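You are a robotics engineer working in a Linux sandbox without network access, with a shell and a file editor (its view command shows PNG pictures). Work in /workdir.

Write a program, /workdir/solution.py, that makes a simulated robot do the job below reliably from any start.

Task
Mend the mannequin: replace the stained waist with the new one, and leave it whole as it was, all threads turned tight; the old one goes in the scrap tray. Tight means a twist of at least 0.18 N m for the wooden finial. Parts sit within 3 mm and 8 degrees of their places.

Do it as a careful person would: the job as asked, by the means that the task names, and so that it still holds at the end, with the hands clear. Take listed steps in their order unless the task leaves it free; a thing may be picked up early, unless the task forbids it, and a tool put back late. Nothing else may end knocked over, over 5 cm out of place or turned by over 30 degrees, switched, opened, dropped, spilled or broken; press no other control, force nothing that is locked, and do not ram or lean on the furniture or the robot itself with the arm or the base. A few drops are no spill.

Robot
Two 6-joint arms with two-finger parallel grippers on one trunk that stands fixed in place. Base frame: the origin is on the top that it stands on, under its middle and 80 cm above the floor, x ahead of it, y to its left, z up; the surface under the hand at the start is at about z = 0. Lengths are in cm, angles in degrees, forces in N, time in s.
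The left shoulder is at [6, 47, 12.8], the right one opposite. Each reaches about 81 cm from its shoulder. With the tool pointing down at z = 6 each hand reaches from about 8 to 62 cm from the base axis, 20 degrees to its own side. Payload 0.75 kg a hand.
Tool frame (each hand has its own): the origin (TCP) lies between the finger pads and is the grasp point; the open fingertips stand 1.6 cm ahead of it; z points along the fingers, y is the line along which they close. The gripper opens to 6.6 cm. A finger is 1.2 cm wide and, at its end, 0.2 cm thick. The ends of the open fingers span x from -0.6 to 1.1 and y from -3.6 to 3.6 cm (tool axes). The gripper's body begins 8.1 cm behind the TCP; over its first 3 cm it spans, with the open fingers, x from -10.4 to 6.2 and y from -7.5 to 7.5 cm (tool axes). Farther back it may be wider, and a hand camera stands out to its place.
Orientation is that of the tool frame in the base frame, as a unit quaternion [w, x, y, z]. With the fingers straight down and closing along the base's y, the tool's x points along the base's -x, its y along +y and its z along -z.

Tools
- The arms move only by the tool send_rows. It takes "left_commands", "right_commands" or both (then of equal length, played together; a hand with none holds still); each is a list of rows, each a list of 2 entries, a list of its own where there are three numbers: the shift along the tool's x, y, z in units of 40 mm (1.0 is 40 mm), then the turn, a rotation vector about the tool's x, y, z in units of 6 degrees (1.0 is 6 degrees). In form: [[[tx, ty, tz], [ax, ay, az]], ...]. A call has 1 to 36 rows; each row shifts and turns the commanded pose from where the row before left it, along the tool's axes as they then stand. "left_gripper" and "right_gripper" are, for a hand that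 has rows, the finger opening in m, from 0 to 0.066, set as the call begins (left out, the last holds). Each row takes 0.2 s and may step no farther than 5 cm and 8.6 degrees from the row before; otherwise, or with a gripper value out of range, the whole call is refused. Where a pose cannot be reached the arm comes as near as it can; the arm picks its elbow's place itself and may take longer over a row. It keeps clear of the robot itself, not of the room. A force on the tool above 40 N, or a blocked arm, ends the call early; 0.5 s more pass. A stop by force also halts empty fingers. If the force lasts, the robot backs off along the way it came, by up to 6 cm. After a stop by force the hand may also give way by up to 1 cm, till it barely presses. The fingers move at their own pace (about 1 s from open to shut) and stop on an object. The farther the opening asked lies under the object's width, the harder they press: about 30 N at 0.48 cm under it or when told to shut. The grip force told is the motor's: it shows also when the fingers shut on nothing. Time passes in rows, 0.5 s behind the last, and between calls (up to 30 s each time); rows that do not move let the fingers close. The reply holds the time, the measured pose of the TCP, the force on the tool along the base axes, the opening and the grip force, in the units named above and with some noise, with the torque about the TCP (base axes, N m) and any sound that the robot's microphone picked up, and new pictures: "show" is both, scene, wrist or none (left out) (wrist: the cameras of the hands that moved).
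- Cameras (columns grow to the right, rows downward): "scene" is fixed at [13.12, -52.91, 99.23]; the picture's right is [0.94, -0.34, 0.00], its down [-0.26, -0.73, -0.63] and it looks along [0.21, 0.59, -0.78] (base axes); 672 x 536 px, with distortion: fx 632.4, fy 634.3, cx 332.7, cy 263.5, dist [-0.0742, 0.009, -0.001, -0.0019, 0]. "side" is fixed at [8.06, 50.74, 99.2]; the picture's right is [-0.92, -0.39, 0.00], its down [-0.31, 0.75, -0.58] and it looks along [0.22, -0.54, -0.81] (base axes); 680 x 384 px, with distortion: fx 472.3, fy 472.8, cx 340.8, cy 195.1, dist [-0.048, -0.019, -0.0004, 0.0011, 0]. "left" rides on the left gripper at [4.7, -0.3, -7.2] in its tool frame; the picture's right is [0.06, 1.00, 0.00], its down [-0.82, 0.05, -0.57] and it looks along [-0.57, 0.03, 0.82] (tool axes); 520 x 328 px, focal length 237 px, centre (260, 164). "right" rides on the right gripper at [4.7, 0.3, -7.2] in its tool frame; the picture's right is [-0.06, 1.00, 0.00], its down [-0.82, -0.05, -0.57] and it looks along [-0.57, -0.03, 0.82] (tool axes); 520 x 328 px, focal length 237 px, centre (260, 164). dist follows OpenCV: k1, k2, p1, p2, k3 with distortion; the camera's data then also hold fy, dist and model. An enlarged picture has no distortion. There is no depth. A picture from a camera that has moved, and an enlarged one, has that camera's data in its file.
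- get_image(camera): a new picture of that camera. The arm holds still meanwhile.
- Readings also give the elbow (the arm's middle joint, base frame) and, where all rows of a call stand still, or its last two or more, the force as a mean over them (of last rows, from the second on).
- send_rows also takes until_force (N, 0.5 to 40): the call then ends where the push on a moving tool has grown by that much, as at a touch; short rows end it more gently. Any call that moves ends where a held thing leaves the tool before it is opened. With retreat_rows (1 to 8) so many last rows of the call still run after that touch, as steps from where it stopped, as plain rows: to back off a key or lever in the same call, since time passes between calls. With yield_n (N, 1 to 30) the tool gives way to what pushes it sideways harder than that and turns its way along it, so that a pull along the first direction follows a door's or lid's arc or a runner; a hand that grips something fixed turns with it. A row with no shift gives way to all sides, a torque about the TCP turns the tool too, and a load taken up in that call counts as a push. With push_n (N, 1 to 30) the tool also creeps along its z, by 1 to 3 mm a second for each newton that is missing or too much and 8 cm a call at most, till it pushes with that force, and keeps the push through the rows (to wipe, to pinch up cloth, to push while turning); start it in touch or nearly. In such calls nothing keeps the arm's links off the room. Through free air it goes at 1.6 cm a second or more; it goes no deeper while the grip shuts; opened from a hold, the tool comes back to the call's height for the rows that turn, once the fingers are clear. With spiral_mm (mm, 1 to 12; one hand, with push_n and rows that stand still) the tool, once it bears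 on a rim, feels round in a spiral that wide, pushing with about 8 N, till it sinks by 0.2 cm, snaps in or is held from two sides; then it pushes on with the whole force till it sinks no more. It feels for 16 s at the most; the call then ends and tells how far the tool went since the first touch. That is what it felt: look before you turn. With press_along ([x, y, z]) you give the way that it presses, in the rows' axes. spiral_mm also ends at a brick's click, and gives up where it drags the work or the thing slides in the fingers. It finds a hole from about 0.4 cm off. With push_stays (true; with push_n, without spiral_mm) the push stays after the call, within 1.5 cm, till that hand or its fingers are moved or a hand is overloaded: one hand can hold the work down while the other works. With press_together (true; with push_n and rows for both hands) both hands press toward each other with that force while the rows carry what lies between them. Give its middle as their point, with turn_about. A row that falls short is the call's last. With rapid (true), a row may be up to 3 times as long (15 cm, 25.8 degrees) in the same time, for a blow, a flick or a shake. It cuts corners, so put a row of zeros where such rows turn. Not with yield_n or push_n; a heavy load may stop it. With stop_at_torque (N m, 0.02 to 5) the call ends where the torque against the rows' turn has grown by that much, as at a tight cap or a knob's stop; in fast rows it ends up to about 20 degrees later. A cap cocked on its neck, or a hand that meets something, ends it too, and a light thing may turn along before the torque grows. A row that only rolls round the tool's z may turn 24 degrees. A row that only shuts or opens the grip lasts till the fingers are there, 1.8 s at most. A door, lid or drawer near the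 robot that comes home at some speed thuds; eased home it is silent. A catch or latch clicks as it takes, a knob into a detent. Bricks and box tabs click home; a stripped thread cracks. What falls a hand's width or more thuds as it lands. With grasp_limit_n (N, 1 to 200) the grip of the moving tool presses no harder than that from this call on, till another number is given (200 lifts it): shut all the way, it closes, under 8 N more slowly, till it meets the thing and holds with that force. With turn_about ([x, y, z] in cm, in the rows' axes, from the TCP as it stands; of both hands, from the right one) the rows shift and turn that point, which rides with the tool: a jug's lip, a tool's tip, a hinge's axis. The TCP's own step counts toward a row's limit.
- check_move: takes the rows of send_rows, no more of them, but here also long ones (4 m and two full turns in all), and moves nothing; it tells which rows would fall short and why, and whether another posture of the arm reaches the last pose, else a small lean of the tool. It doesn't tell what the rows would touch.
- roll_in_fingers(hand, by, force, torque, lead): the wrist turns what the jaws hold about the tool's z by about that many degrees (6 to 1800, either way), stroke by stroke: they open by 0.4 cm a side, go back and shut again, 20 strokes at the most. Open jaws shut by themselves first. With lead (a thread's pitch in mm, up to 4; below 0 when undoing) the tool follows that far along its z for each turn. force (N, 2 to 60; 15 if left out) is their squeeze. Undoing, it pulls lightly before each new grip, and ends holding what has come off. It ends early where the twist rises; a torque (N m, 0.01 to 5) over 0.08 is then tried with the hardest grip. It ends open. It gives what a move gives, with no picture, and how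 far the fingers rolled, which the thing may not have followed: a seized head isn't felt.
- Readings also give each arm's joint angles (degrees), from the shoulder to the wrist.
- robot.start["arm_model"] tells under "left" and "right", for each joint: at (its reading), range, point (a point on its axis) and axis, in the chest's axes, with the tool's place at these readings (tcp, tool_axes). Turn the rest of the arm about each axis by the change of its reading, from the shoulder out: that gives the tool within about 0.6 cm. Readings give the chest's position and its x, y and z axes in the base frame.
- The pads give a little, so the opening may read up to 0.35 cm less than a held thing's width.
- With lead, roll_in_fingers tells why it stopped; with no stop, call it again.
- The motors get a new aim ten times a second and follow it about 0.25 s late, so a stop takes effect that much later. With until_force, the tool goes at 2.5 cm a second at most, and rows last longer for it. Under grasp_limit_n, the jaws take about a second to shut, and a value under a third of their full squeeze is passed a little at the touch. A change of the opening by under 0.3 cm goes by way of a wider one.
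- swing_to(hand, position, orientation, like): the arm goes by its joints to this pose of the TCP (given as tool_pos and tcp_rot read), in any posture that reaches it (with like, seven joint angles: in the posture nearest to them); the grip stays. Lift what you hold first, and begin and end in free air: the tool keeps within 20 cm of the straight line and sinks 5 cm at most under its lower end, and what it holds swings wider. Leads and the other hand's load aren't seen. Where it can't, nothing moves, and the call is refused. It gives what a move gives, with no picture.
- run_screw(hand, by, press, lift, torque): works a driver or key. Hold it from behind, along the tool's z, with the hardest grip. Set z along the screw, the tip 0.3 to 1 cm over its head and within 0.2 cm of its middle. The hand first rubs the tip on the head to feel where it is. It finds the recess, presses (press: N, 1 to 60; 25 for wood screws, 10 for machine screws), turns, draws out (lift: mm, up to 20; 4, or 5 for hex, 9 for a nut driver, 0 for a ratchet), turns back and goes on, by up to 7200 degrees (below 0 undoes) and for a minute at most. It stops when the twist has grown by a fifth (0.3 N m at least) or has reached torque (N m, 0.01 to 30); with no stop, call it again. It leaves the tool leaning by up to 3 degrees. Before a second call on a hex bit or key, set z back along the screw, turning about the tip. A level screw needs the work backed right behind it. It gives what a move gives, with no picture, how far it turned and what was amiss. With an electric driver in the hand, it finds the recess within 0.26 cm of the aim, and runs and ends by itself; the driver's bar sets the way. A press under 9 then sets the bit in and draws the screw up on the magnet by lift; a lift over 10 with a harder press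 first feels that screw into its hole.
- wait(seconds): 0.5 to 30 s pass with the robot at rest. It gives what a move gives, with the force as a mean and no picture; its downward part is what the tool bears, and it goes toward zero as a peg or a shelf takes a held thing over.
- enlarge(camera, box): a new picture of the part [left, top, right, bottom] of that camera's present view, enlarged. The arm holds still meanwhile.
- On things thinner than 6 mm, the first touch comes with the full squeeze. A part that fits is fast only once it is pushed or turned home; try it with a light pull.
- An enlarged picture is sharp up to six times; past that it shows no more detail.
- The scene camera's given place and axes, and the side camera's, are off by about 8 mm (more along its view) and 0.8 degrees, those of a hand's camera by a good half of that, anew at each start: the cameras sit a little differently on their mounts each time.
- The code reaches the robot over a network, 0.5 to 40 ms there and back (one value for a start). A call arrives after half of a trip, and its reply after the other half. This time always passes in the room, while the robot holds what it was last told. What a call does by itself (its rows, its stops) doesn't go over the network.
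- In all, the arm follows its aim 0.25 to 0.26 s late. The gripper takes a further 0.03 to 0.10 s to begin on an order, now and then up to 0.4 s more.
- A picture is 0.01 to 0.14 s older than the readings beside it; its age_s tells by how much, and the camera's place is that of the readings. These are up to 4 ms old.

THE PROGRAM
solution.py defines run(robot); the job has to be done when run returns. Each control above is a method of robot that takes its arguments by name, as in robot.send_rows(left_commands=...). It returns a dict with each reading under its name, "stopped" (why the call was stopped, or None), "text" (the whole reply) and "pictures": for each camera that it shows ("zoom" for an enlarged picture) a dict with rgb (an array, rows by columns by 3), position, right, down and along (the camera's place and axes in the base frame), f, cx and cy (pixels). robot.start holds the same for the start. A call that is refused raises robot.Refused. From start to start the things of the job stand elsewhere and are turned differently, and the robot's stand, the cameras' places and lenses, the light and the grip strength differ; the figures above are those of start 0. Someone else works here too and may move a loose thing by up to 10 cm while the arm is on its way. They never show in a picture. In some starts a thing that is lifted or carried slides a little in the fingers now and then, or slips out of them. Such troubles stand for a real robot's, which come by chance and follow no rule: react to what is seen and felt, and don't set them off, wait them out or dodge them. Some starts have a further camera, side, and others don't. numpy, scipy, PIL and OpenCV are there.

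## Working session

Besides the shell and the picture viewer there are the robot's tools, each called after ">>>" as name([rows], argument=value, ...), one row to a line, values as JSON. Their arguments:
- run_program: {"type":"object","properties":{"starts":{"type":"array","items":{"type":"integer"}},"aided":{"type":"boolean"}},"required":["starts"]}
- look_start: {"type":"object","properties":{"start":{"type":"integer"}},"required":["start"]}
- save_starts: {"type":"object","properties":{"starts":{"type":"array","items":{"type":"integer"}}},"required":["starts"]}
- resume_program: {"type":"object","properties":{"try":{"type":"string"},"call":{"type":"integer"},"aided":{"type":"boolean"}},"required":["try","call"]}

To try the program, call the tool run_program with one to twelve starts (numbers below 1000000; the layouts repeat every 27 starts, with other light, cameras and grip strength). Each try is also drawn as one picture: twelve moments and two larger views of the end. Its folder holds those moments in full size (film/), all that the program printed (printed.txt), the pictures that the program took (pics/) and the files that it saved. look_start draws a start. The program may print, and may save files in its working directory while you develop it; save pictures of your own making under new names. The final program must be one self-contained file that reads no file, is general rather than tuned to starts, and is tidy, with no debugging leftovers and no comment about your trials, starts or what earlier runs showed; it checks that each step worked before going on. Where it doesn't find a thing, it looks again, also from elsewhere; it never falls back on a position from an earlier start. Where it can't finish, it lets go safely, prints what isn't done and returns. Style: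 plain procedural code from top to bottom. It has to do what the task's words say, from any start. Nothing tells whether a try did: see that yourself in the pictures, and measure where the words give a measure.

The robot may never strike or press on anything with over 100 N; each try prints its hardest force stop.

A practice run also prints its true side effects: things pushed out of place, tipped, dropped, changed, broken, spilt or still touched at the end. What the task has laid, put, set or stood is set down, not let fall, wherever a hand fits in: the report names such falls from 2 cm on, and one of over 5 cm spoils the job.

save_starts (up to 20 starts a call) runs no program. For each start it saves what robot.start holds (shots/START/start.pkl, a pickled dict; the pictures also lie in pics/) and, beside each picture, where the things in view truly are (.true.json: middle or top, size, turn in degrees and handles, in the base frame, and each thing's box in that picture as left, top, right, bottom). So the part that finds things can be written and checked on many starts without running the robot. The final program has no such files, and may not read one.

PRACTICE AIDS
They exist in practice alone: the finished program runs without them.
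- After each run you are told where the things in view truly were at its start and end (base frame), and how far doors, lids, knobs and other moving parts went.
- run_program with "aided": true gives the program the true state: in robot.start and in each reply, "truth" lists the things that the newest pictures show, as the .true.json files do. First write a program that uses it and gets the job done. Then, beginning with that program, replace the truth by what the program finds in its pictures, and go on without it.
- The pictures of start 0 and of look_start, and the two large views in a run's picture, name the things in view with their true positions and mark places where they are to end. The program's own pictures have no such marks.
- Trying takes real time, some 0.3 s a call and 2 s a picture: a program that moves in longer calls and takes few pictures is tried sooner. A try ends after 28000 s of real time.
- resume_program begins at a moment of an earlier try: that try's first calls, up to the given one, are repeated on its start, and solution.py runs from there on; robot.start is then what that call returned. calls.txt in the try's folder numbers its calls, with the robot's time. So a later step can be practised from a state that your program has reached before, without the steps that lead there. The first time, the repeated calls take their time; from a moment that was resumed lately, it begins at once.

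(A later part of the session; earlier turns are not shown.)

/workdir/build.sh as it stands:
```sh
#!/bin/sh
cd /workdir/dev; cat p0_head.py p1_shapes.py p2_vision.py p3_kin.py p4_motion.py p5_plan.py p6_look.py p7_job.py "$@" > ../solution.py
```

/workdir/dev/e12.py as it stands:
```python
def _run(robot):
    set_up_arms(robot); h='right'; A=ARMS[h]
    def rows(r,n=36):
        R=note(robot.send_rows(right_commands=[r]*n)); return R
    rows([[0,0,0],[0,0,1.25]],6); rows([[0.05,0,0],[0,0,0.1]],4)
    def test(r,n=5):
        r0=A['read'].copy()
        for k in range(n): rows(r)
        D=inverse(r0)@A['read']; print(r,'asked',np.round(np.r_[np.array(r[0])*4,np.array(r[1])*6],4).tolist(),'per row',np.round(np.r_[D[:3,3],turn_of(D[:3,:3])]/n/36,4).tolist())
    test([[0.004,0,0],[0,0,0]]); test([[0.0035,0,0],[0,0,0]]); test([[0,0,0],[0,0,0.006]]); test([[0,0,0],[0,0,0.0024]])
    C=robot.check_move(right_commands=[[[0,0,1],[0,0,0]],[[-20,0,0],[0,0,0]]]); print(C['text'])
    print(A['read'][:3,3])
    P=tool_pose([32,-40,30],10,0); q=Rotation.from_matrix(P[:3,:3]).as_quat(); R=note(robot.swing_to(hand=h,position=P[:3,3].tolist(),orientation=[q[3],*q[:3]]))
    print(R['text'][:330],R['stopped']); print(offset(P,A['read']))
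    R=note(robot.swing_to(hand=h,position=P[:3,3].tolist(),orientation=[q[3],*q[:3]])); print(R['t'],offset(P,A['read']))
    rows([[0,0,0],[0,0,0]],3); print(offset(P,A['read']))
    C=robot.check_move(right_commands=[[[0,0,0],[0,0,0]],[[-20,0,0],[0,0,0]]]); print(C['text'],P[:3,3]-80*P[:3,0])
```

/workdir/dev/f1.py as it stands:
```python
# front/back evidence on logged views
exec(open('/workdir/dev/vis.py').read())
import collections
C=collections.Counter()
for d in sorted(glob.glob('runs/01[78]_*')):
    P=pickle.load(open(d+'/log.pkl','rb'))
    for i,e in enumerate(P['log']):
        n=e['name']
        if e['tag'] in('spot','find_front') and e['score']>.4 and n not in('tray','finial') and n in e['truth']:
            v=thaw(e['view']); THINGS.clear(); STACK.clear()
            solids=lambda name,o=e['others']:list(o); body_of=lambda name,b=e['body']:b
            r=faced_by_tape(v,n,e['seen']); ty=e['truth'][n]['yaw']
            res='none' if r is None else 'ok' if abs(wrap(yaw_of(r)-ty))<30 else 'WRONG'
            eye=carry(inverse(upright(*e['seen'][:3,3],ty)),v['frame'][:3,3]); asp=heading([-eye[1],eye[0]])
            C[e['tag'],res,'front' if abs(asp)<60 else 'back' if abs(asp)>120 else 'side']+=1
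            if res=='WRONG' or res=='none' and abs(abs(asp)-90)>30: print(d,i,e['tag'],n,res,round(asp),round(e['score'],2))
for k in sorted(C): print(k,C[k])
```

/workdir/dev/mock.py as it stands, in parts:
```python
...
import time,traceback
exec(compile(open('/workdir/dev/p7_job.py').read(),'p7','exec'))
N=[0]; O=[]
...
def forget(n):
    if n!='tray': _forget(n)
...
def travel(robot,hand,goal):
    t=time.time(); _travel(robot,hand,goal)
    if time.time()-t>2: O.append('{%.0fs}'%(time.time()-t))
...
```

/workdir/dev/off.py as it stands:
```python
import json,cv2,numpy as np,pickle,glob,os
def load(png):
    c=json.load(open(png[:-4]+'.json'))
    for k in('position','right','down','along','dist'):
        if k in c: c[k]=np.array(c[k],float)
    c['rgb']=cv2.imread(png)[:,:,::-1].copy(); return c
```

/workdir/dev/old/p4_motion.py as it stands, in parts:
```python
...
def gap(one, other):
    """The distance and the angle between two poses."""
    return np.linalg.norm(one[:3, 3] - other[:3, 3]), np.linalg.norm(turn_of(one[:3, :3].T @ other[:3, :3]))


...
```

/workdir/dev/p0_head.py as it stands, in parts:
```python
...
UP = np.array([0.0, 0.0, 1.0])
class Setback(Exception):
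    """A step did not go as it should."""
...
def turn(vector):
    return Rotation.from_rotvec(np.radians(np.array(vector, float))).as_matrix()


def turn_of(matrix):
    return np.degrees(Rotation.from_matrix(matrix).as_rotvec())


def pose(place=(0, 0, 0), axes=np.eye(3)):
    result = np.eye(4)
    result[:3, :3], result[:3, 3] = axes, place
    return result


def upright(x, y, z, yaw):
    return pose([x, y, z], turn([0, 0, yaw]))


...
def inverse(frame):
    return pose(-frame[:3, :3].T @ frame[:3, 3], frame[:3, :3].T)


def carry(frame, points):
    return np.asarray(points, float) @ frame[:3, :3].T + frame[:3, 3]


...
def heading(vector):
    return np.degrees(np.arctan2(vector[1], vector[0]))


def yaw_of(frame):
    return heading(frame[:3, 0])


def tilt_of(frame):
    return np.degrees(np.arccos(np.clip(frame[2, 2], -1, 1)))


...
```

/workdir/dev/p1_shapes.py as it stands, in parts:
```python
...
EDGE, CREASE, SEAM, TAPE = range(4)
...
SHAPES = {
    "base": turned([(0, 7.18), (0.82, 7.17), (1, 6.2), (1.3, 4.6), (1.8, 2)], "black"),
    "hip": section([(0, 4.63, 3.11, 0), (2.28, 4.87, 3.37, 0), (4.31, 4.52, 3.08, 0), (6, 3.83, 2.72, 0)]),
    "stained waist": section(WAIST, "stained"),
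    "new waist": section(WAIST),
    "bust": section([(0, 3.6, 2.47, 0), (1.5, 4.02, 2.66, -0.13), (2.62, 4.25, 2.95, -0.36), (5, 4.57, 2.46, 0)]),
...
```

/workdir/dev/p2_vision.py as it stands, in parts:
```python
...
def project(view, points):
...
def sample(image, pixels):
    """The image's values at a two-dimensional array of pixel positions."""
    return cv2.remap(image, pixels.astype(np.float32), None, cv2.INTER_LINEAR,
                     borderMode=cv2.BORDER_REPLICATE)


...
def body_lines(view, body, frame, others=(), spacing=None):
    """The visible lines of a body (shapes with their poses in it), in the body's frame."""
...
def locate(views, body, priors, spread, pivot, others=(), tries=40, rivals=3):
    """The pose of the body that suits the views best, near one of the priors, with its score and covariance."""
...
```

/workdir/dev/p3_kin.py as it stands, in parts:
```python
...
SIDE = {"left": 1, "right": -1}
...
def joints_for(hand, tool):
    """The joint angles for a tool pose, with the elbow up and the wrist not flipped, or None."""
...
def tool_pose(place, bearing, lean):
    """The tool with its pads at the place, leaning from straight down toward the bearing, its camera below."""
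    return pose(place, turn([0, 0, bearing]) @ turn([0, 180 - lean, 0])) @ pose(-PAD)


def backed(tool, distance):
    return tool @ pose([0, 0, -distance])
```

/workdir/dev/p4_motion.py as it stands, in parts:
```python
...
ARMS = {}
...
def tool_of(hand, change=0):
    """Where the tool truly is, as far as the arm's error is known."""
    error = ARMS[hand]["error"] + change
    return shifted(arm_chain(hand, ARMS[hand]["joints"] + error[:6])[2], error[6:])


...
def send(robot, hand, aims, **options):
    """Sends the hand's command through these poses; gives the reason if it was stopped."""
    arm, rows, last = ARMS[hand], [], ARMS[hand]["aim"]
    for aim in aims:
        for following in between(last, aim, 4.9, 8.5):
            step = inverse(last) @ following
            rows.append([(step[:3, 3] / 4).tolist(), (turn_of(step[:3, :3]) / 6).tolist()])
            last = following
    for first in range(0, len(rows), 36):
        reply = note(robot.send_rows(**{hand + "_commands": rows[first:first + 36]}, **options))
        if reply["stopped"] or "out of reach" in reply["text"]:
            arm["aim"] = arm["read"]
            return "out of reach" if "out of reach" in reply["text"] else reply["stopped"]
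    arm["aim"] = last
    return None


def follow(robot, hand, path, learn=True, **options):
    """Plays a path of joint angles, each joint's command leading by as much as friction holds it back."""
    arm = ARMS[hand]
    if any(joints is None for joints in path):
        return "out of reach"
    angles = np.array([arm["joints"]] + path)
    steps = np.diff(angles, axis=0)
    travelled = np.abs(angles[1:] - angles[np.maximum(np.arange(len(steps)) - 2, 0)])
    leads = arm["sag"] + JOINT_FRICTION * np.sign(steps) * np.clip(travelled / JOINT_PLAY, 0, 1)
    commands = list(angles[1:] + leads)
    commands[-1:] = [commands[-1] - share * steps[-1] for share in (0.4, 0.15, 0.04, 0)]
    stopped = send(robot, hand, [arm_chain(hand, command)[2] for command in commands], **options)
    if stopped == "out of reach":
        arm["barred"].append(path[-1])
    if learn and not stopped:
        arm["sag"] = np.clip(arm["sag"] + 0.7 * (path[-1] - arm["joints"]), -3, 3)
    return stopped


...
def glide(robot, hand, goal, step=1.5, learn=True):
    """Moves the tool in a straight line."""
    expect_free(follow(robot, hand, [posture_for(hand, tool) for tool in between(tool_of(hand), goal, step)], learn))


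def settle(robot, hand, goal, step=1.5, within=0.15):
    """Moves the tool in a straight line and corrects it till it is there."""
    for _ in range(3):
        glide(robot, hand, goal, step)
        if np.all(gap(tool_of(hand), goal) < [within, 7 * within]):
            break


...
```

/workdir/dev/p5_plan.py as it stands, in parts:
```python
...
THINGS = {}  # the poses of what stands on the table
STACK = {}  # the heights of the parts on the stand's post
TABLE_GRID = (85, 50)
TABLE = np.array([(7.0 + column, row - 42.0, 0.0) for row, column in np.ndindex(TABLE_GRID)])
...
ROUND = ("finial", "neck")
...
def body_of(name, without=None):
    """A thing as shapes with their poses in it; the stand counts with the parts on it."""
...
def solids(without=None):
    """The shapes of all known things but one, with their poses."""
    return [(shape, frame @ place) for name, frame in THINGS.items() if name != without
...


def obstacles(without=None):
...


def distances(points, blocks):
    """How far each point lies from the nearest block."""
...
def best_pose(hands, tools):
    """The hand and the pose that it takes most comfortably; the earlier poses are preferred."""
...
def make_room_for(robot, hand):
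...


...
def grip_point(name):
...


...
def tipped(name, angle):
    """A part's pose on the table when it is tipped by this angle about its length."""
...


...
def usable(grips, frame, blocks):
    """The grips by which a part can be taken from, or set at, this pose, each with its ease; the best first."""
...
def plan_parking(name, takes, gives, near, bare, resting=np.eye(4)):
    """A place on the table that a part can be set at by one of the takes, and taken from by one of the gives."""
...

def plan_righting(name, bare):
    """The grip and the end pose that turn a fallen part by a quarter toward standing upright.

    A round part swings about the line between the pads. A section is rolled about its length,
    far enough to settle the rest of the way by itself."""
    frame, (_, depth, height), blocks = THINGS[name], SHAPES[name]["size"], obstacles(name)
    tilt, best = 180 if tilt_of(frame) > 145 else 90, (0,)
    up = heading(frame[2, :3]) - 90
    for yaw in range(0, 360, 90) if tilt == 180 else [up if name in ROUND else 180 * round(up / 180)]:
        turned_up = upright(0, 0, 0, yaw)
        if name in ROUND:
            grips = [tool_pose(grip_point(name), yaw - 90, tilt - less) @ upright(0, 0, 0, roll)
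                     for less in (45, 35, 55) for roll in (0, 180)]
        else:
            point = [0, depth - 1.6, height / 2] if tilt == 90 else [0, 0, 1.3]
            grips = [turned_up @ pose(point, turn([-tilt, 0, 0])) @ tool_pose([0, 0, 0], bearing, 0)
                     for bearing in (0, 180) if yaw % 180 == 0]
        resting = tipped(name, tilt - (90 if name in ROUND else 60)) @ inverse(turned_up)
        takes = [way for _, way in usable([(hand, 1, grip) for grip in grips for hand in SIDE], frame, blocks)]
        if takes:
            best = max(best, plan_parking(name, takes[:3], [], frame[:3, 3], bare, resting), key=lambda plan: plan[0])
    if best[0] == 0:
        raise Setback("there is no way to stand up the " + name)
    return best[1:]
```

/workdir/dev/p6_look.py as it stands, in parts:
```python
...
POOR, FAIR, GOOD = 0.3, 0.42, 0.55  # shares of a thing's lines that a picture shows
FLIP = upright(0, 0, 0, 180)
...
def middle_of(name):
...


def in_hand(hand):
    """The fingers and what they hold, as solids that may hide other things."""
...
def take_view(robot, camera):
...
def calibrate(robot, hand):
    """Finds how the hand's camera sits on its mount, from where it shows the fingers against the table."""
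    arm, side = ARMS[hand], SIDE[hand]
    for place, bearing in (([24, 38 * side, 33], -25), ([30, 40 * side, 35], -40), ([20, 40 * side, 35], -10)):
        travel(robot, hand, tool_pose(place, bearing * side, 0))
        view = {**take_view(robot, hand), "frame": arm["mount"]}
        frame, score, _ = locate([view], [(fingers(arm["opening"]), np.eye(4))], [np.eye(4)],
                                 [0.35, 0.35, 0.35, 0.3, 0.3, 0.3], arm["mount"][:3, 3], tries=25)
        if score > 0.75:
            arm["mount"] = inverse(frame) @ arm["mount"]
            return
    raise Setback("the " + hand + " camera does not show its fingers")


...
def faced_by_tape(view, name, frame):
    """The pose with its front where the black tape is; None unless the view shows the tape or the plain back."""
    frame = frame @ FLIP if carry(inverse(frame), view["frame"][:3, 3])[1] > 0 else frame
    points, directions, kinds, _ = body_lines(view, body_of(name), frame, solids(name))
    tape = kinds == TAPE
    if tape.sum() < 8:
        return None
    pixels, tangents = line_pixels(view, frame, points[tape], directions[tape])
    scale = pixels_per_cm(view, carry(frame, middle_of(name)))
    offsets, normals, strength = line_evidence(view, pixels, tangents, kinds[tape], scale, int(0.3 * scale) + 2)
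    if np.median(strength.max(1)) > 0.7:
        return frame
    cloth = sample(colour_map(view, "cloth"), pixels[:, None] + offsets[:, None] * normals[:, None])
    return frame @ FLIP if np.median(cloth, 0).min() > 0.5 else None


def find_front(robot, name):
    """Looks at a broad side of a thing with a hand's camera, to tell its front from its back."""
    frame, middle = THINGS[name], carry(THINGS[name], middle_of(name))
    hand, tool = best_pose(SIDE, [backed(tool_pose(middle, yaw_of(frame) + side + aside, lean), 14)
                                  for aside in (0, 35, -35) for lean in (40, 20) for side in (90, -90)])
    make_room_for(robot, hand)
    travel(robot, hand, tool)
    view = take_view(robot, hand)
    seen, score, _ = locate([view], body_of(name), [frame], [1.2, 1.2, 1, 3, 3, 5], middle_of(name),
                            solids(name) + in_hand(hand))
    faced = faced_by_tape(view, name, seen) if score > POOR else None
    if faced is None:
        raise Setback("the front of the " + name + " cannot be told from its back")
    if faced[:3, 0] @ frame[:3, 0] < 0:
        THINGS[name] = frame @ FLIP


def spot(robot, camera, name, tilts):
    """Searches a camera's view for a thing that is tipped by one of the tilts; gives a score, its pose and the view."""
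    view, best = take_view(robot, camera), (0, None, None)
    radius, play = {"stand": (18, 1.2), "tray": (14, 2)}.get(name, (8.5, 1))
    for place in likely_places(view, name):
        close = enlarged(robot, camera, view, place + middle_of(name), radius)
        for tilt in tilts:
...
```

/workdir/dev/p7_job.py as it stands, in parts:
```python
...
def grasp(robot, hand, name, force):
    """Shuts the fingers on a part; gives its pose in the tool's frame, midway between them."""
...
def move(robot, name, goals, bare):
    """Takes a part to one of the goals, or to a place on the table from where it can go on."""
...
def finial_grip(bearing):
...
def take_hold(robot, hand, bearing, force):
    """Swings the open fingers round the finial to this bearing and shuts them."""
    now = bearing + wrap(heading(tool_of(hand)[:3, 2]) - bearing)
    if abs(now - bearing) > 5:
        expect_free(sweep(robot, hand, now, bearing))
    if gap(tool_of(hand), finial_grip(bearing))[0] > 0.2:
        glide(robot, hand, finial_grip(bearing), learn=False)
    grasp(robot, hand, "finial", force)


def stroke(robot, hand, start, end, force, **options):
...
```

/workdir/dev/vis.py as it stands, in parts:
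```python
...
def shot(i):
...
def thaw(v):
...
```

>>> run_program(starts=[122], aided=true)

```text
start 122: the program ran to its end; ended at 161 s after 27 calls; force stops 0; side effects: none; picture: runs/021_start122/film.png
truly, at the start (base frame, cm): mannequin stand middle [32.0, -4.0, 13.0], turned -90.0 degrees; hip section middle [32.0, -4.0, 7.8], turned -90.0 degrees; waist middle [31.3, -15.0, 2.0], turned 0.0 degrees; bust section middle [31.8, -4.0, 17.3], turned -90.0 degrees; shoulder section middle [32.0, -4.0, 21.2], turned -90.0 degrees; neck section middle [32.0, -4.0, 23.7], turned -90.0 degrees; wooden finial middle [32.0, -4.0, 26.5], turned -90.0 degrees; stained waist middle [32.0, -4.0, 12.8], turned -90.0 degrees; scrap tray top [35.3, 17.9, 0.4], turned -91.0 degrees; yellow tailor chalk middle [37.6, -56.2, 0.4], turned -70.0 degrees; curved ruler middle [47.7, 42.6, 0.1], turned -97.0 degrees; green tape measure middle [25.6, -61.0, 0.2], its own corners [[21.7, -54.7, 0.0], [27.1, -51.8, 0.0], [25.3, -52.3, 0.0], [19.9, -55.3, 0.0]], 97% lying open; pattern weight middle [38.0, -68.0, 2.0], turned -90.0 degrees; spare part board middle [36.2, -24.8, 0.7], turned -92.0 degrees; scrap tray middle [35.3, 17.9, 1.5], turned -91.0 degrees; pattern weight middle [40.0, -76.5, 2.0], turned -90.0 degrees
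truly, at the end (base frame, cm): mannequin stand middle [32.0, -4.0, 13.0], turned -90.0 degrees; hip section middle [32.0, -4.0, 7.8], turned -90.0 degrees; waist middle [31.3, -15.0, 2.0], turned 0.0 degrees; bust section middle [31.8, -4.0, 17.3], turned -90.0 degrees; shoulder section middle [32.0, -4.0, 21.2], turned -90.0 degrees; neck section middle [32.0, -4.0, 23.7], turned -90.0 degrees; wooden finial middle [32.0, -4.0, 26.5], turned -90.0 degrees; stained waist middle [32.0, -4.0, 12.8], turned -90.0 degrees; scrap tray top [35.3, 17.9, 0.4], turned -91.0 degrees; spare part board middle [36.2, -24.8, 0.7], turned -92.0 degrees; yellow tailor chalk middle [37.6, -56.2, 0.4], turned -70.0 degrees; curved ruler middle [47.7, 42.6, 0.1], turned -97.0 degrees; green tape measure middle [25.6, -61.0, 0.2], its own corners [[21.7, -54.7, 0.0], [27.1, -51.8, 0.0], [25.3, -52.3, 0.0], [19.9, -55.3, 0.0]], 97% lying open; pattern weight middle [38.0, -68.0, 2.0], turned -90.0 degrees; scrap tray middle [35.3, 17.9, 1.5], turned -91.0 degrees
[[0.004, 0, 0], [0, 0, 0]] asked [0.016, 0.0, 0.0, 0.0, 0.0, 0.0] per row [0.0209, 0.0003, -0.0005, -0.001, -0.0023, 0.0026]
[[0.0035, 0, 0], [0, 0, 0]] asked [0.014, 0.0, 0.0, 0.0, 0.0, 0.0] per row [0.0101, -0.0002, 0.0001, 0.0006, -0.0003, 0.0]
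[[0, 0, 0], [0, 0, 0.006]] asked [0.0, 0.0, 0.0, 0.0, 0.0, 0.036] per row [0.0007, -0.0009, 0.0003, 0.0002, 0.0022, 0.0353]
[[0, 0, 0], [0, 0, 0.0024]] asked [0.0, 0.0, 0.0, 0.0, 0.0, 0.0144] per row [0.0001, -0.0001, -0.0002, -0.0, -0.0014, 0.0108]
right hand would fall short: row 2 (row 2: joint 5 at its end (1 is at the shoulder); short by 42.3 cm and 0.0 degrees; no clear posture reaches the last pose from here)
[ 25.84 -42.47  32.53]
t: 159.5
left_tool_pos: [30.09, 47.0, 32.46]
left_tcp_rot: [-0.006, -0.002, 1.0, -0.001]
left_contact_force: [-0.6, 0.0, -0.5]
left_ft_torque: [-0.03, 0.02, 0.03]
left_grip_width: 6.59
left_gripper_force: 0.1
left_joint angles: [-0.1, -19.0, 0.0, 90.9, 0.1, 108.9, 0.1]
left_elbow: [1.79, 47.0, 43.09]
right_tool_pos: [32.21, -40. None
[ 0.25  0.19  0.46  0.33 -1.12  0.48]
160.2 [ 0.24  0.18  0.44  0.32 -1.01  0.48]
[ 0.22  0.16  0.42  0.19 -0.9   0.48]
right hand would fall short: row 2 (row 2: joint 5 at its end (1 is at the shoulder); short by 60.1 cm and 0.0 degrees; no clear posture reaches the last pose from here) [111.25 -26.03  30.96]
0 | setbacks:
```

```bash
cd /workdir; python3 - <<'E'
s=open('dev/e12.py').read()
i=s.index("    test([[0.004"); s=s[:i]+"    test([[0,0,0],[0,0,0.0162/6]]); test([[0,0,0],[0,0,0.0053/6]]); test([[0,0,0],[0,0,0.046/6]]); test([[0,0,0],[0,0,0.054/6]]); test([[0,0,0],[0,0,0.0645/6]])\n"
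open('dev/e12.py','w').write(s)
E
./build.sh x.py e12.py
```

```text
(no output)
```

>>> run_program(starts=[122], aided=true)

```text
start 122: the program ran to its end; ended at 197 s after 27 calls; force stops 0; side effects: none; picture: runs/022_start122/film.png
truly, at the start (base frame, cm): mannequin stand middle [32.0, -4.0, 13.0], turned -90.0 degrees; hip section middle [32.0, -4.0, 7.8], turned -90.0 degrees; waist middle [31.3, -15.0, 2.0], turned 0.0 degrees; bust section middle [31.8, -4.0, 17.3], turned -90.0 degrees; shoulder section middle [32.0, -4.0, 21.2], turned -90.0 degrees; neck section middle [32.0, -4.0, 23.7], turned -90.0 degrees; wooden finial middle [32.0, -4.0, 26.5], turned -90.0 degrees; stained waist middle [32.0, -4.0, 12.8], turned -90.0 degrees; scrap tray top [35.3, 17.9, 0.4], turned -91.0 degrees; yellow tailor chalk middle [37.6, -56.2, 0.4], turned -70.0 degrees; curved ruler middle [47.7, 42.6, 0.1], turned -97.0 degrees; green tape measure middle [25.6, -61.0, 0.2], its own corners [[21.7, -54.7, 0.0], [27.1, -51.8, 0.0], [25.3, -52.3, 0.0], [19.9, -55.3, 0.0]], 97% lying open; pattern weight middle [38.0, -68.0, 2.0], turned -90.0 degrees; spare part board middle [36.2, -24.8, 0.7], turned -92.0 degrees; scrap tray middle [35.3, 17.9, 1.5], turned -91.0 degrees; pattern weight middle [40.0, -76.5, 2.0], turned -90.0 degrees
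truly, at the end (base frame, cm): mannequin stand middle [32.0, -4.0, 13.0], turned -90.0 degrees; hip section middle [32.0, -4.0, 7.8], turned -90.0 degrees; waist middle [31.3, -15.0, 2.0], turned 0.0 degrees; bust section middle [31.8, -4.0, 17.3], turned -90.0 degrees; shoulder section middle [32.0, -4.0, 21.2], turned -90.0 degrees; neck section middle [32.0, -4.0, 23.7], turned -90.0 degrees; wooden finial middle [32.0, -4.0, 26.5], turned -90.0 degrees; stained waist middle [32.0, -4.0, 12.8], turned -90.0 degrees; scrap tray top [35.3, 17.9, 0.4], turned -91.0 degrees; yellow tailor chalk middle [37.6, -56.2, 0.4], turned -70.0 degrees; curved ruler middle [47.7, 42.6, 0.1], turned -97.0 degrees; green tape measure middle [25.6, -61.0, 0.2], its own corners [[21.7, -54.7, 0.0], [27.1, -51.8, 0.0], [25.3, -52.3, 0.0], [19.9, -55.3, 0.0]], 97% lying open; spare part board middle [36.2, -24.8, 0.7], turned -92.0 degrees; pattern weight middle [38.0, -68.0, 2.0], turned -90.0 degrees; scrap tray middle [35.3, 17.9, 1.5], turned -91.0 degrees
[[0, 0, 0], [0, 0, 0.0026999999999999997]] asked [0.0, 0.0, 0.0, 0.0, 0.0, 0.0162] per row [0.0013, -0.0005, 0.0002, -0.0001, 0.0001, 0.0188]
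[[0, 0, 0], [0, 0, 0.0008833333333333333]] asked [0.0, 0.0, 0.0, 0.0, 0.0, 0.0053] per row [0.0001, -0.0002, -0.0004, 0.0003, -0.0008, 0.0091]
[[0, 0, 0], [0, 0, 0.007666666666666666]] asked [0.0, 0.0, 0.0, 0.0, 0.0, 0.046] per row [-0.0, -0.0002, 0.0001, -0.0001, 0.0003, 0.053]
[[0, 0, 0], [0, 0, 0.009]] asked [0.0, 0.0, 0.0, 0.0, 0.0, 0.054] per row [-0.0001, 0.0005, -0.0, -0.0004, -0.0003, 0.0484]
[[0, 0, 0], [0, 0, 0.010750000000000001]] asked [0.0, 0.0, 0.0, 0.0, 0.0, 0.0645] per row [0.0004, -0.0002, -0.0001, 0.0001, -0.0006, 0.0581]
0 | setbacks:
```

```bash
cd /workdir; cat > /tmp/q.py <<'E'
exec(open('/workdir/dev/vis.py').read())
import time
R=[]
for f in sorted(glob.glob('runs/01[89]_*/log.pkl')):
    d=pickle.load(open(f,'rb'))
    for i,e in enumerate(d['log'][:4]):
        if e['tag']!='calibrate': continue
        v=thaw(e['view']); o=[]
        for sp,tr,rv in((.35,25,3),(.5,80,6)):
            t=time.time(); fr,sc,_=locate([v],e['body'],[np.eye(4)],[sp,sp,sp,.3,.3,.3],e['pivot'],tries=tr,rivals=rv); o+=['%.2f'%sc,carry(fr,e['pivot'])-e['pivot'],'%.1fs'%(time.time()-t)]
        R.append(o[4])
        if e['score']<.88 or abs(float(o[0])-float(o[3]))>.02 or np.abs(o[1]-o[4]).max()>.1: print(f[5:17],i,e['who'],*o)
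print(np.mean(R,0),np.std(R,0))
for p,b in(([22,35,18],-25),([24,38,33],-25),([30,35,20],-50),([20,36,16],-5),([28,40,16],-20)): print(p,b,joints_for('left',tool_pose(p,b,0)))
E
python3 /tmp/q.py
```

```text
018_start107 1 right 0.89 [-0.08  0.32  0.8 ] 0.1s 0.97 [-0.08  0.33  0.82] 0.2s
018_start113 1 right 0.87 [ 0.43  0.41 -1.09] 0.1s 0.93 [ 0.43  0.41 -1.11] 0.2s
018_start114 0 left 0.86 [ 0.48  0.39 -0.87] 0.2s 0.87 [ 0.48  0.4  -0.87] 0.3s
018_start115 0 left 0.65 [ 0.29 -0.12 -0.46] 0.1s 0.87 [ 0.47  0.04 -1.  ] 0.2s
018_start120 0 left 0.60 [ 0.09 -0.03  0.12] 0.2s 0.60 [ 0.09 -0.03  0.12] 0.2s
019_start113 1 right 0.86 [ 0.43  0.41 -1.09] 0.1s 0.93 [ 0.43  0.41 -1.11] 0.2s
019_start115 0 left 0.65 [ 0.29 -0.12 -0.47] 0.2s 0.86 [ 0.47  0.04 -1.  ] 0.2s
019_start122 0 left 0.83 [ 0.53  0.15 -0.89] 0.1s 0.91 [ 0.53  0.15 -0.91] 0.2s
019_start125 0 left 0.66 [-0.51  0.07  0.18] 0.2s 0.95 [-0.68  0.25  0.66] 0.2s
019_start125 1 left 0.67 [-0.53  0.09  0.23] 0.1s 0.96 [-0.69  0.25  0.65] 0.2s
019_start125 2 left 0.30 [-0.39  0.22 -0.1 ] 0.2s 0.79 [-0.7   0.24  0.66] 0.2s
019_start125 3 left 0.66 [-0.53  0.09  0.25] 0.2s 0.95 [-0.69  0.25  0.66] 0.2s
019_start128 0 left 0.89 [-0.1   0.25 -0.44] 0.2s 0.91 [-0.11  0.26 -0.44] 0.2s
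[ 0.06 -0.03 -0.17] [0.47 0.29 0.53]
[22, 35, 18] -25 [-36.6  -29.12 124.75   0.    84.36 -11.6 ]
[24, 38, 33] -25 [-26.53 -24.74  92.36   0.   112.38  -1.53]
[30, 35, 20] -50 [-26.96 -16.19 110.61  -0.    85.58  23.04]
[20, 36, 16] -5 [-37.35 -33.33 131.33   0.    81.99 -32.35]
[28, 40, 16] -20 [-17.7  -22.28 123.54  -0.    78.74   2.3 ]
```

```bash
cd /workdir; sed -i 's/for sp,tr,rv in((.35,25,3),(.5,80,6)):/for sp,tr,rv in((.5,80,6),(.6,250,12)):/; s/^for p,b in.*//' /tmp/q.py; python3 /tmp/q.py; python3 - <<'E'
import re
def sub(f,a,b):
    s=open('/workdir/dev/'+f).read(); assert s.count(a)==1,(f,a,s.count(a)); open('/workdir/dev/'+f,'w').write(s.replace(a,b))
sub('p4_motion.py','''            rows.append([(step[:3, 3] / 4).tolist(), (turn_of(step[:3, :3]) / 6).tolist()])
            last = following
''','''            shift, angles = step[:3, 3].round(2), turn_of(step[:3, :3]).round(2)  # as finely as the robot takes them
            rows.append([(shift / 4).tolist(), (angles / 6).tolist()])
            last = last @ pose(shift, turn(angles))
''')
sub('p4_motion.py','arm["joints"]), -3, 3)','arm["joints"]), -5, 5)')
sub('p6_look.py','''(([24, 38 * side, 33], -25), ([30, 40 * side, 35], -40), ([20, 40 * side, 35], -10)):''','''(([24, 38 * side, 33], -25), ([30, 40 * side, 35], -40), ([22, 38 * side, 18], -15)):''')
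sub('p6_look.py','''[0.35, 0.35, 0.35, 0.3, 0.3, 0.3], arm["mount"][:3, 3], tries=25)
        if score > 0.75:''','''[0.6, 0.6, 0.6, 0.3, 0.3, 0.3], arm["mount"][:3, 3], tries=250, rivals=12)
        if score > 0.78:''')
sub('p6_look.py','''body_lines(view, body_of(name), frame, solids(name))
    tape''','''body_lines(view, body_of(name), frame, solids(name), 0.15)
    tape''')
sub('p6_look.py','''    frame, middle = THINGS[name], carry(THINGS[name], middle_of(name))
    hand, tool = best_pose(SIDE, [backed(tool_pose(middle, yaw_of(frame) + side + aside, lean), 14)
                                  for aside in (0, 35, -35) for lean in (40, 20) for side in (90, -90)])
    make_room_for(robot, hand)
    travel(robot, hand, tool)
    view = take_view(robot, hand)
    seen, score, _ = locate([view], body_of(name), [frame], [1.2, 1.2, 1, 3, 3, 5], middle_of(name),
                            solids(name) + in_hand(hand))
    faced = faced_by_tape(view, name, seen) if score > POOR else None
    if faced is None:
        raise Setback("the front of the " + name + " cannot be told from its back")
    if faced[:3, 0] @ frame[:3, 0] < 0:
        THINGS[name] = frame @ FLIP
''','''    frame, middle = THINGS[name], carry(THINGS[name], middle_of(name))
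    tools = [tool_pose(middle, yaw_of(frame) + side + aside, lean) @ pose([5, 0, -14])
             for aside in (0, 35, -35) for lean in (35, 15) for side in (90, -90)]
    for _ in range(3):
        try:
            hand, tool = best_pose(SIDE, tools)
            tools = [other for other in tools if other is not tool]
            make_room_for(robot, hand)
            travel(robot, hand, tool)
        except Setback:
            continue
        view = take_view(robot, hand)
        seen, score, _ = locate([view], body_of(name), [frame], [1.2, 1.2, 1, 3, 3, 5], middle_of(name),
                                solids(name) + in_hand(hand))
        faced = faced_by_tape(view, name, seen) if score > POOR else None
        if faced is not None:
            THINGS[name] = frame if faced[:3, 0] @ frame[:3, 0] > 0 else frame @ FLIP
            return
    forget(name)
    raise Setback("the front of the " + name + " cannot be told from its back")
''')
sub('p7_job.py','''        glide(robot, hand, finial_grip(bearing), learn=False)
    grasp(''','''        glide(robot, hand, finial_grip(bearing), learn=False)
    if gap(tool_of(hand), finial_grip(bearing))[0] > 0.4:
        settle(robot, hand, finial_grip(bearing), within=0.3)
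    grasp(''')
E
sed -i "s/runs\/01\[78\]_\*/runs\/01[789]_*/; s/e\['tag'\] in('spot','find_front')/e['tag'] in('spot','find_front') and tilt_of(e['seen'])<20/" dev/f1.py; python3 dev/f1.py
```

```text
018_start113 1 right 0.93 [ 0.43  0.41 -1.11] 0.2s 0.93 [ 0.42  0.41 -1.12] 0.5s
018_start114 0 left 0.87 [ 0.48  0.4  -0.87] 0.2s 0.87 [ 0.48  0.4  -0.87] 0.4s
018_start115 0 left 0.87 [ 0.47  0.04 -1.  ] 0.2s 0.94 [ 0.47  0.04 -0.99] 0.4s
018_start120 0 left 0.60 [ 0.09 -0.03  0.12] 0.2s 0.66 [ 0.24  0.02 -0.11] 0.5s
019_start113 1 right 0.93 [ 0.43  0.41 -1.11] 0.2s 0.93 [ 0.42  0.41 -1.12] 0.5s
019_start115 0 left 0.86 [ 0.47  0.04 -1.  ] 0.2s 0.94 [ 0.47  0.04 -0.99] 0.4s
019_start122 0 left 0.91 [ 0.53  0.15 -0.91] 0.2s 0.92 [ 0.53  0.15 -0.91] 0.5s
019_start125 0 left 0.95 [-0.68  0.25  0.66] 0.2s 0.95 [-0.69  0.25  0.66] 0.5s
019_start125 1 left 0.96 [-0.69  0.25  0.65] 0.2s 0.96 [-0.7   0.25  0.66] 0.4s
019_start125 2 left 0.79 [-0.7   0.24  0.66] 0.2s 0.79 [-0.7   0.24  0.67] 0.4s
019_start125 3 left 0.95 [-0.69  0.25  0.66] 0.2s 0.95 [-0.69  0.25  0.66] 0.5s
[ 0.06 -0.03 -0.17] [0.48 0.3  0.53]
runs/018_start113 84 spot bust none 39 0.59
('find_front', 'ok', 'back') 10
('find_front', 'ok', 'front') 5
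('spot', 'none', 'front') 1
('spot', 'none', 'side') 9
('spot', 'ok', 'back') 13
('spot', 'ok', 'front') 45
('spot', 'ok', 'side') 37
```

```bash
cd /workdir; cat > /tmp/q.py <<'E'
exec(open('/workdir/dev/vis.py').read())
import time
R=[];n=0
for f in sorted(glob.glob('runs/01[789]_*/log.pkl')):
    d=pickle.load(open(f,'rb'))
    for i,e in enumerate(d['log'][:4]):
        if e['tag']!='calibrate': continue
        v=thaw(e['view']); o=[]; n+=1
        for sp,tr,rv,pv in((.6,250,12,e['pivot']),(.6,60,5,np.zeros(3))):
            t=time.time(); fr,sc,_=locate([v],e['body'],[np.eye(4)],[sp,sp,sp,.3,.3,.3],pv,tries=tr,rivals=rv); o+=['%.2f'%sc,carry(fr,e['pivot'])-e['pivot'],'%.1fs'%(time.time()-t)]
        if float(o[3])<.88 or abs(float(o[0])-float(o[3]))>.02 or np.abs(o[1]-o[4]).max()>.06: print(f[5:17],i,e['who'],*o)
print(n)
E
python3 /tmp/q.py; python3 dev/f1.py | head -0; python3 - <<'E'
exec(open('/workdir/dev/vis.py').read())
P=pickle.load(open('runs/019_start124/log.pkl','rb'))
for i in(14,80):
    e=P['log'][i]; v=thaw(e['view']); solids=lambda name,o=e['others']:list(o); print(faced_by_tape(v,e['name'],e['seen']) is not None)
    fr=e['seen']; p,d,k,_=body_lines(v,e['body'],fr if carry(inverse(fr),v['frame'][:3,3])[1]<0 else fr@FLIP,(),.15); print((k==TAPE).sum(), np.median(sample(v['planes'],project(v,carry(fr if carry(inverse(fr),v['frame'][:3,3])[1]<0 else fr@FLIP,p[k==TAPE]))[None])[0]-v['white'],0))
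E
```

```text
018_start114 0 left 0.87 [ 0.48  0.4  -0.87] 0.5s 0.87 [ 0.48  0.4  -0.87] 0.2s
018_start120 0 left 0.66 [ 0.24  0.02 -0.11] 0.4s 0.97 [ 0.5   0.24 -0.85] 0.2s
019_start125 2 left 0.79 [-0.7   0.24  0.67] 0.4s 0.80 [-0.7   0.24  0.67] 0.1s
77
True
21 [-2.12  0.29  0.06]
True
24 [-0.2   0.2   0.04]Exception ignored on flushing sys.stdout:
BrokenPipeError: [Errno 32] Broken pipe
```

```bash
cd /workdir; python3 - <<'E'
def sub(f,a,b):
    s=open('/workdir/dev/'+f).read(); assert s.count(a)==1,(f,a,s.count(a)); open('/workdir/dev/'+f,'w').write(s.replace(a,b))
sub('p6_look.py','''[0.6, 0.6, 0.6, 0.3, 0.3, 0.3], arm["mount"][:3, 3], tries=250, rivals=12)''','''[0.6, 0.6, 0.6, 0.3, 0.3, 0.3], (0, 0, 0), tries=60, rivals=5)''')
E
cat > dev/g1.py <<'E'
__name__='m'; exec(open('/workdir/dev/mock.py').read())
import collections
g=np.random.default_rng(int(sys.argv[1])); C=collections.defaultdict(list)
for it in range(int(sys.argv[2])):
  for name,tilt in (('finial',90),('neck',94),('neck',180),('shoulder',108),('shoulder',-108),('shoulder',180),('bust',94),('bust',-94),('bust',180),('new waist',94),('new waist',180)):
    s,T=shot(int(g.integers(27))); THINGS.clear(); STACK.clear(); STACK.update(hip=4.8)
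    for h in SIDE: ARMS[h]={'joints':joints_for(h,tool_pose([47,57*SIDE[h],14],14*SIDE[h],0)),'error':np.zeros(9),'held':None,'barred':[],'opening':5}
    for n,tn in(('stand','mannequin stand'),('tray','scrap tray')):
        c=T[tn]['centre']; THINGS[n]=upright(c[0],c[1],0,T[tn]['yaw'])
    while 1:
        p=np.array([g.uniform(15,52),g.uniform(-30,30),0])
        if distances(p[None]+UP*.5,obstacles())[0]>SHAPES[name]['size'][0]+1 and np.abs(carry(inverse(THINGS['tray']),p)[:2]/[8,7]).max()>1: break
    THINGS[name]=upright(*p,g.uniform(0,360))@tipped(name,tilt)
    bare=(distances(TABLE+.5*UP,obstacles(name))>1)&(TABLE[:,1]>-33)&(distances(TABLE+.5*UP,(inverse(THINGS['tray'])[None],np.array([[7.5,6,2]])))>0)
    bare=cv2.distanceTransform(np.pad(bare.reshape(TABLE_GRID),1).astype(np.uint8),cv2.DIST_L2,5)[1:-1,1:-1].ravel()
    t=time.time()
    try:
        (hand,_,grip),goal=plan_righting(name,bare); F=THINGS[name]; move(None,name,[],bare)
        C[name,tilt].append('%s%d>%d/%d'%(hand[0],round(180-tilt_of(F@grip)),round(180-tilt_of(goal@grip)),round(tilt_of(goal)))+('[%.0fs]'%(time.time()-t) if time.time()-t>4 else ''))
    except Setback as e: C[name,tilt].append('FAIL(%s @%d,%d up%d)'%(str(e)[9:20],*p[:2],heading(THINGS[name][:3,2]) if name in THINGS else 0))
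for k in C: print(k,*C[k])
E
timeout 570 python3 dev/g1.py 0 10 2>&1 | cut -c1-420
```

```text
('finial', 90) r45>45/0 r35>55/0 FAIL(no way to s @44,25 up5) l45>45/0 r45>45/0 FAIL(no way to s @40,-12 up-173) r45>45/0 l35>55/0 FAIL(no way to s @29,-20 up-134) r45>45/0
('neck', 94) r49>45/0 r39>55/0 r49>45/0 FAIL(no way to s @41,-19 up52) l49>45/0 r49>45/0 FAIL(no way to s @51,25 up-35) FAIL(no way to s @26,29 up5) FAIL(no way to s @48,-27 up-18) FAIL(no way to s @43,0 up-23)
('neck', 180) r45>45/90 l45>45/90 l45>45/90 l45>45/90 l35>55/90 l45>45/90 r45>45/90 r45>45/90 l45>45/90 r45>45/90
('shoulder', 108) FAIL(no way to s @30,-28 up-45) FAIL(no way to s @28,-23 up136) FAIL(no way to s @49,-26 up-147) FAIL(no way to s @18,28 up115) FAIL(no way to s @48,-26 up-149) FAIL(no way to s @51,-8 up-28) FAIL(no way to s @27,-15 up-154) FAIL(no way to s @47,7 up38) FAIL(no way to s @45,-16 up-62) FAIL(no way to s @51,16 up-150)
('shoulder', -108) FAIL(no way to s @51,11 up-35) FAIL(no way to s @49,-3 up73) FAIL(no way to s @50,3 up-176) FAIL(no way to s @15,16 up82) FAIL(no way to s @18,12 up14) FAIL(no way to s @19,13 up-169) FAIL(no way to s @32,-14 up116) FAIL(no way to s @34,-16 up9) FAIL(no way to s @22,-25 up8) FAIL(no way to s @24,-20 up161)
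('shoulder', 180) FAIL(no way to s @40,-6 up-41) FAIL(no way to s @51,26 up75) FAIL(no way to s @23,-22 up13) FAIL(no way to s @26,-18 up152) FAIL(no way to s @44,-10 up-163) FAIL(no way to s @46,3 up84) FAIL(no way to s @22,28 up-51) FAIL(no way to s @19,7 up59) FAIL(no way to s @45,-6 up15) FAIL(no way to s @33,-18 up-169)
('bust', 94) FAIL(no way to s @34,-11 up84) FAIL(no way to s @43,0 up100) FAIL(no way to s @48,-27 up-153) FAIL(no way to s @42,-19 up49) FAIL(no way to s @35,-23 up56) FAIL(no way to s @48,-24 up160) FAIL(no way to s @41,-25 up36) FAIL(no way to s @37,11 up120) FAIL(no way to s @34,-8 up139) FAIL(no way to s @47,-11 up92)
('bust', -94) FAIL(no way to s @47,26 up-141) FAIL(no way to s @19,13 up63) FAIL(no way to s @49,-22 up41) FAIL(no way to s @41,-24 up-127) FAIL(no way to s @15,14 up36) FAIL(no way to s @21,10 up-139) FAIL(no way to s @16,-18 up70) FAIL(no way to s @25,-16 up-19) FAIL(no way to s @51,-4 up33) FAIL(no way to s @41,-21 up-168)
('bust', 180) FAIL(no way to s @27,-6 up-129) FAIL(no way to s @50,-29 up-139) FAIL(no way to s @43,-11 up7) FAIL(no way to s @47,-1 up-121) FAIL(no way to s @51,20 up62) FAIL(no way to s @15,-20 up-131) FAIL(no way to s @46,19 up50) FAIL(no way to s @40,-18 up-100) FAIL(no way to s @47,26 up4) FAIL(no way to s @42,4 up-126)
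('new waist', 94) FAIL(no way to s @18,19 up-166) FAIL(no way to s @50,-21 up-99) FAIL(no way to s @33,-9 up-91) FAIL(no way to s @48,-22 up-63) FAIL(no way to s @51,28 up91) FAIL(no way to s @35,-16 up110) FAIL(no way to s @43,11 up-121) FAIL(no way to s @24,-20 up166) FAIL(no way to s @15,-1 up-24) FAIL(no way to s @30,-11 up-6)
('new waist', 180) FAIL(no way to s @47,-26 up31) FAIL(no way to s @47,19 up82) FAIL(no way to s @21,22 up-157) FAIL(no way to s @17,22 up138) FAIL(no way to s @48,-1 up-139) FAIL(no way to s @15,12 up168) FAIL(no way to s @21,14 up-58) FAIL(no way to s @46,10 up42) FAIL(no way to s @48,27 up127) FAIL(no way to s @39,-14 up-139)
```

```bash
cd /workdir; python3 - <<'E'
s=open('dev/p5_plan.py').read()
i=s.index('def plan_righting')
s=s[:i]+'''def righting_ways(name, tilt, yaw):
    """Ways to turn a fallen part, each as grips, the tilt to leave it at and the grips that have to be usable then.

    The tilt is about the part's axis at that yaw. A round part swings about the line between the pads, or is first
    laid down facing another way. A section is rolled about its length till it settles the rest of the way by itself."""
    def ways(grips):
        return [(hand, 1, grip @ upright(0, 0, 0, roll)) for grip in grips for roll in (0, 180) for hand in SIDE]

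    if name in ROUND:
        swinging, straight = (ways([tool_pose(grip_point(name), yaw - 90, tilt - lean) for lean in leans])
                              for leans in ((45, 35, 55), (0, 15)))
        return [(swinging, tilt - 90, []), (straight, tilt, swinging)]
    _, depth, height = SHAPES[name]["size"]
    point = [0, depth - 1.5, height / 2] if tilt == 90 else [0, 0, 0.9]
    return [(ways([upright(0, 0, 0, yaw) @ pose(point, turn([-tilt, 0, 0])) @ tool_pose([0, 0, 0], 0, 0)]),
             tilt - (45 if name == "shoulder" and tilt == 90 else 56), [])]


def plan_righting(name, bare):
    """The grip and the end pose that bring a fallen part nearer to standing upright."""
    frame, blocks = THINGS[name], obstacles(name)
    tilt, up = 180 if tilt_of(frame) > 145 else 90, heading(frame[2, :3]) - 90
    if tilt == 180:
        yaws = range(0, 360, 90 if name in ROUND else 180)
    else:
        yaws = [up if name in ROUND else 180 * round(up / 180)]
    best = (0,)
    for yaw in yaws:
        for grips, left_at, gives in righting_ways(name, tilt, yaw):
            takes = usable(grips, frame, blocks)[:4]
            if takes and best[0] < 3:
                rating, way, goal = plan_parking(name, [way for _, way in takes], gives, frame[:3, 3], bare,
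                                                 tipped(name, left_at) @ upright(0, 0, 0, -yaw))
                taking = sum(ease for ease, taken in takes if taken is way)
                best = max(best, (min(rating, taking), way, goal), key=lambda plan: plan[0])
    if best[0] == 0:
        raise Setback("there is no way to stand up the " + name)
    return best[1:]
'''
open('dev/p5_plan.py','w').write(s)
E
timeout 570 python3 dev/g1.py 0 10 2>&1 | cut -c1-420
```

```text
('finial', 90) r45>45/0 r35>55/0 l0>0/90 l45>45/0 r45>45/0 r0>0/90 r0>0/90 l35>55/0 r0>0/90 r45>45/0
('neck', 94) r49>45/0 r39>55/0 r49>45/0 r4>0/90 l49>45/0 r49>45/0 FAIL(no way to s @51,25 up-35) FAIL(no way to s @26,29 up5) r4>0/90 FAIL(no way to s @43,0 up-23)
('neck', 180) r0>0/180 l0>0/180 l15>15/180 l45>45/90 l35>55/90 l45>45/90 r0>0/180 r0>0/180 l0>0/180 r45>45/90
('shoulder', 108) r18>45/45 r18>45/45 r18>45/45 FAIL(no way to s @18,28 up115) r18>45/45 FAIL(no way to s @51,-8 up-28) r18>45/45 FAIL(no way to s @47,7 up38) r18>45/45 l18>45/45
('shoulder', -108) FAIL(no way to s @51,11 up-35) FAIL(no way to s @49,-3 up73) FAIL(no way to s @50,3 up-176) l18>45/45 l18>45/45 l18>45/45 r18>45/45 r18>45/45 r18>45/45 r18>45/45
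('shoulder', 180) FAIL(no way to s @40,-6 up-41) FAIL(no way to s @51,26 up75) FAIL(no way to s @23,-22 up13) FAIL(no way to s @26,-18 up152) FAIL(no way to s @44,-10 up-163) FAIL(no way to s @46,3 up84) FAIL(no way to s @22,28 up-51) FAIL(no way to s @19,7 up59) FAIL(no way to s @45,-6 up15) FAIL(no way to s @33,-18 up-169)
('bust', 94) r4>56/34 FAIL(no way to s @43,0 up100) r4>56/34 r4>56/34 r4>56/34 r4>56/34 r4>56/34 l4>56/34 r4>56/34 r4>56/34
('bust', -94) l4>56/34 l4>56/34 r4>56/34 r4>56/34 l4>56/34 l4>56/34 r4>56/34 r4>56/34 FAIL(no way to s @51,-4 up33) r4>56/34
('bust', 180) r0>56/124 r0>56/124 r0>56/124 FAIL(no way to s @47,-1 up-121) l0>56/124 r0>56/124 l0>56/124 r0>56/124 l0>56/124 l0>56/124
('new waist', 94) l4>56/34 r4>56/34 r4>56/34 r4>56/34 l4>56/34 r4>56/34[4s] l4>56/34 r4>56/34[4s] l4>56/34[4s] r4>56/34[4s]
('new waist', 180) FAIL(no way to s @47,-26 up31) FAIL(no way to s @47,19 up82) FAIL(no way to s @21,22 up-157) FAIL(no way to s @17,22 up138) FAIL(no way to s @48,-1 up-139) FAIL(no way to s @15,12 up168) FAIL(no way to s @21,14 up-58) FAIL(no way to s @46,10 up42) FAIL(no way to s @48,27 up127) FAIL(no way to s @39,-14 up-139)
```

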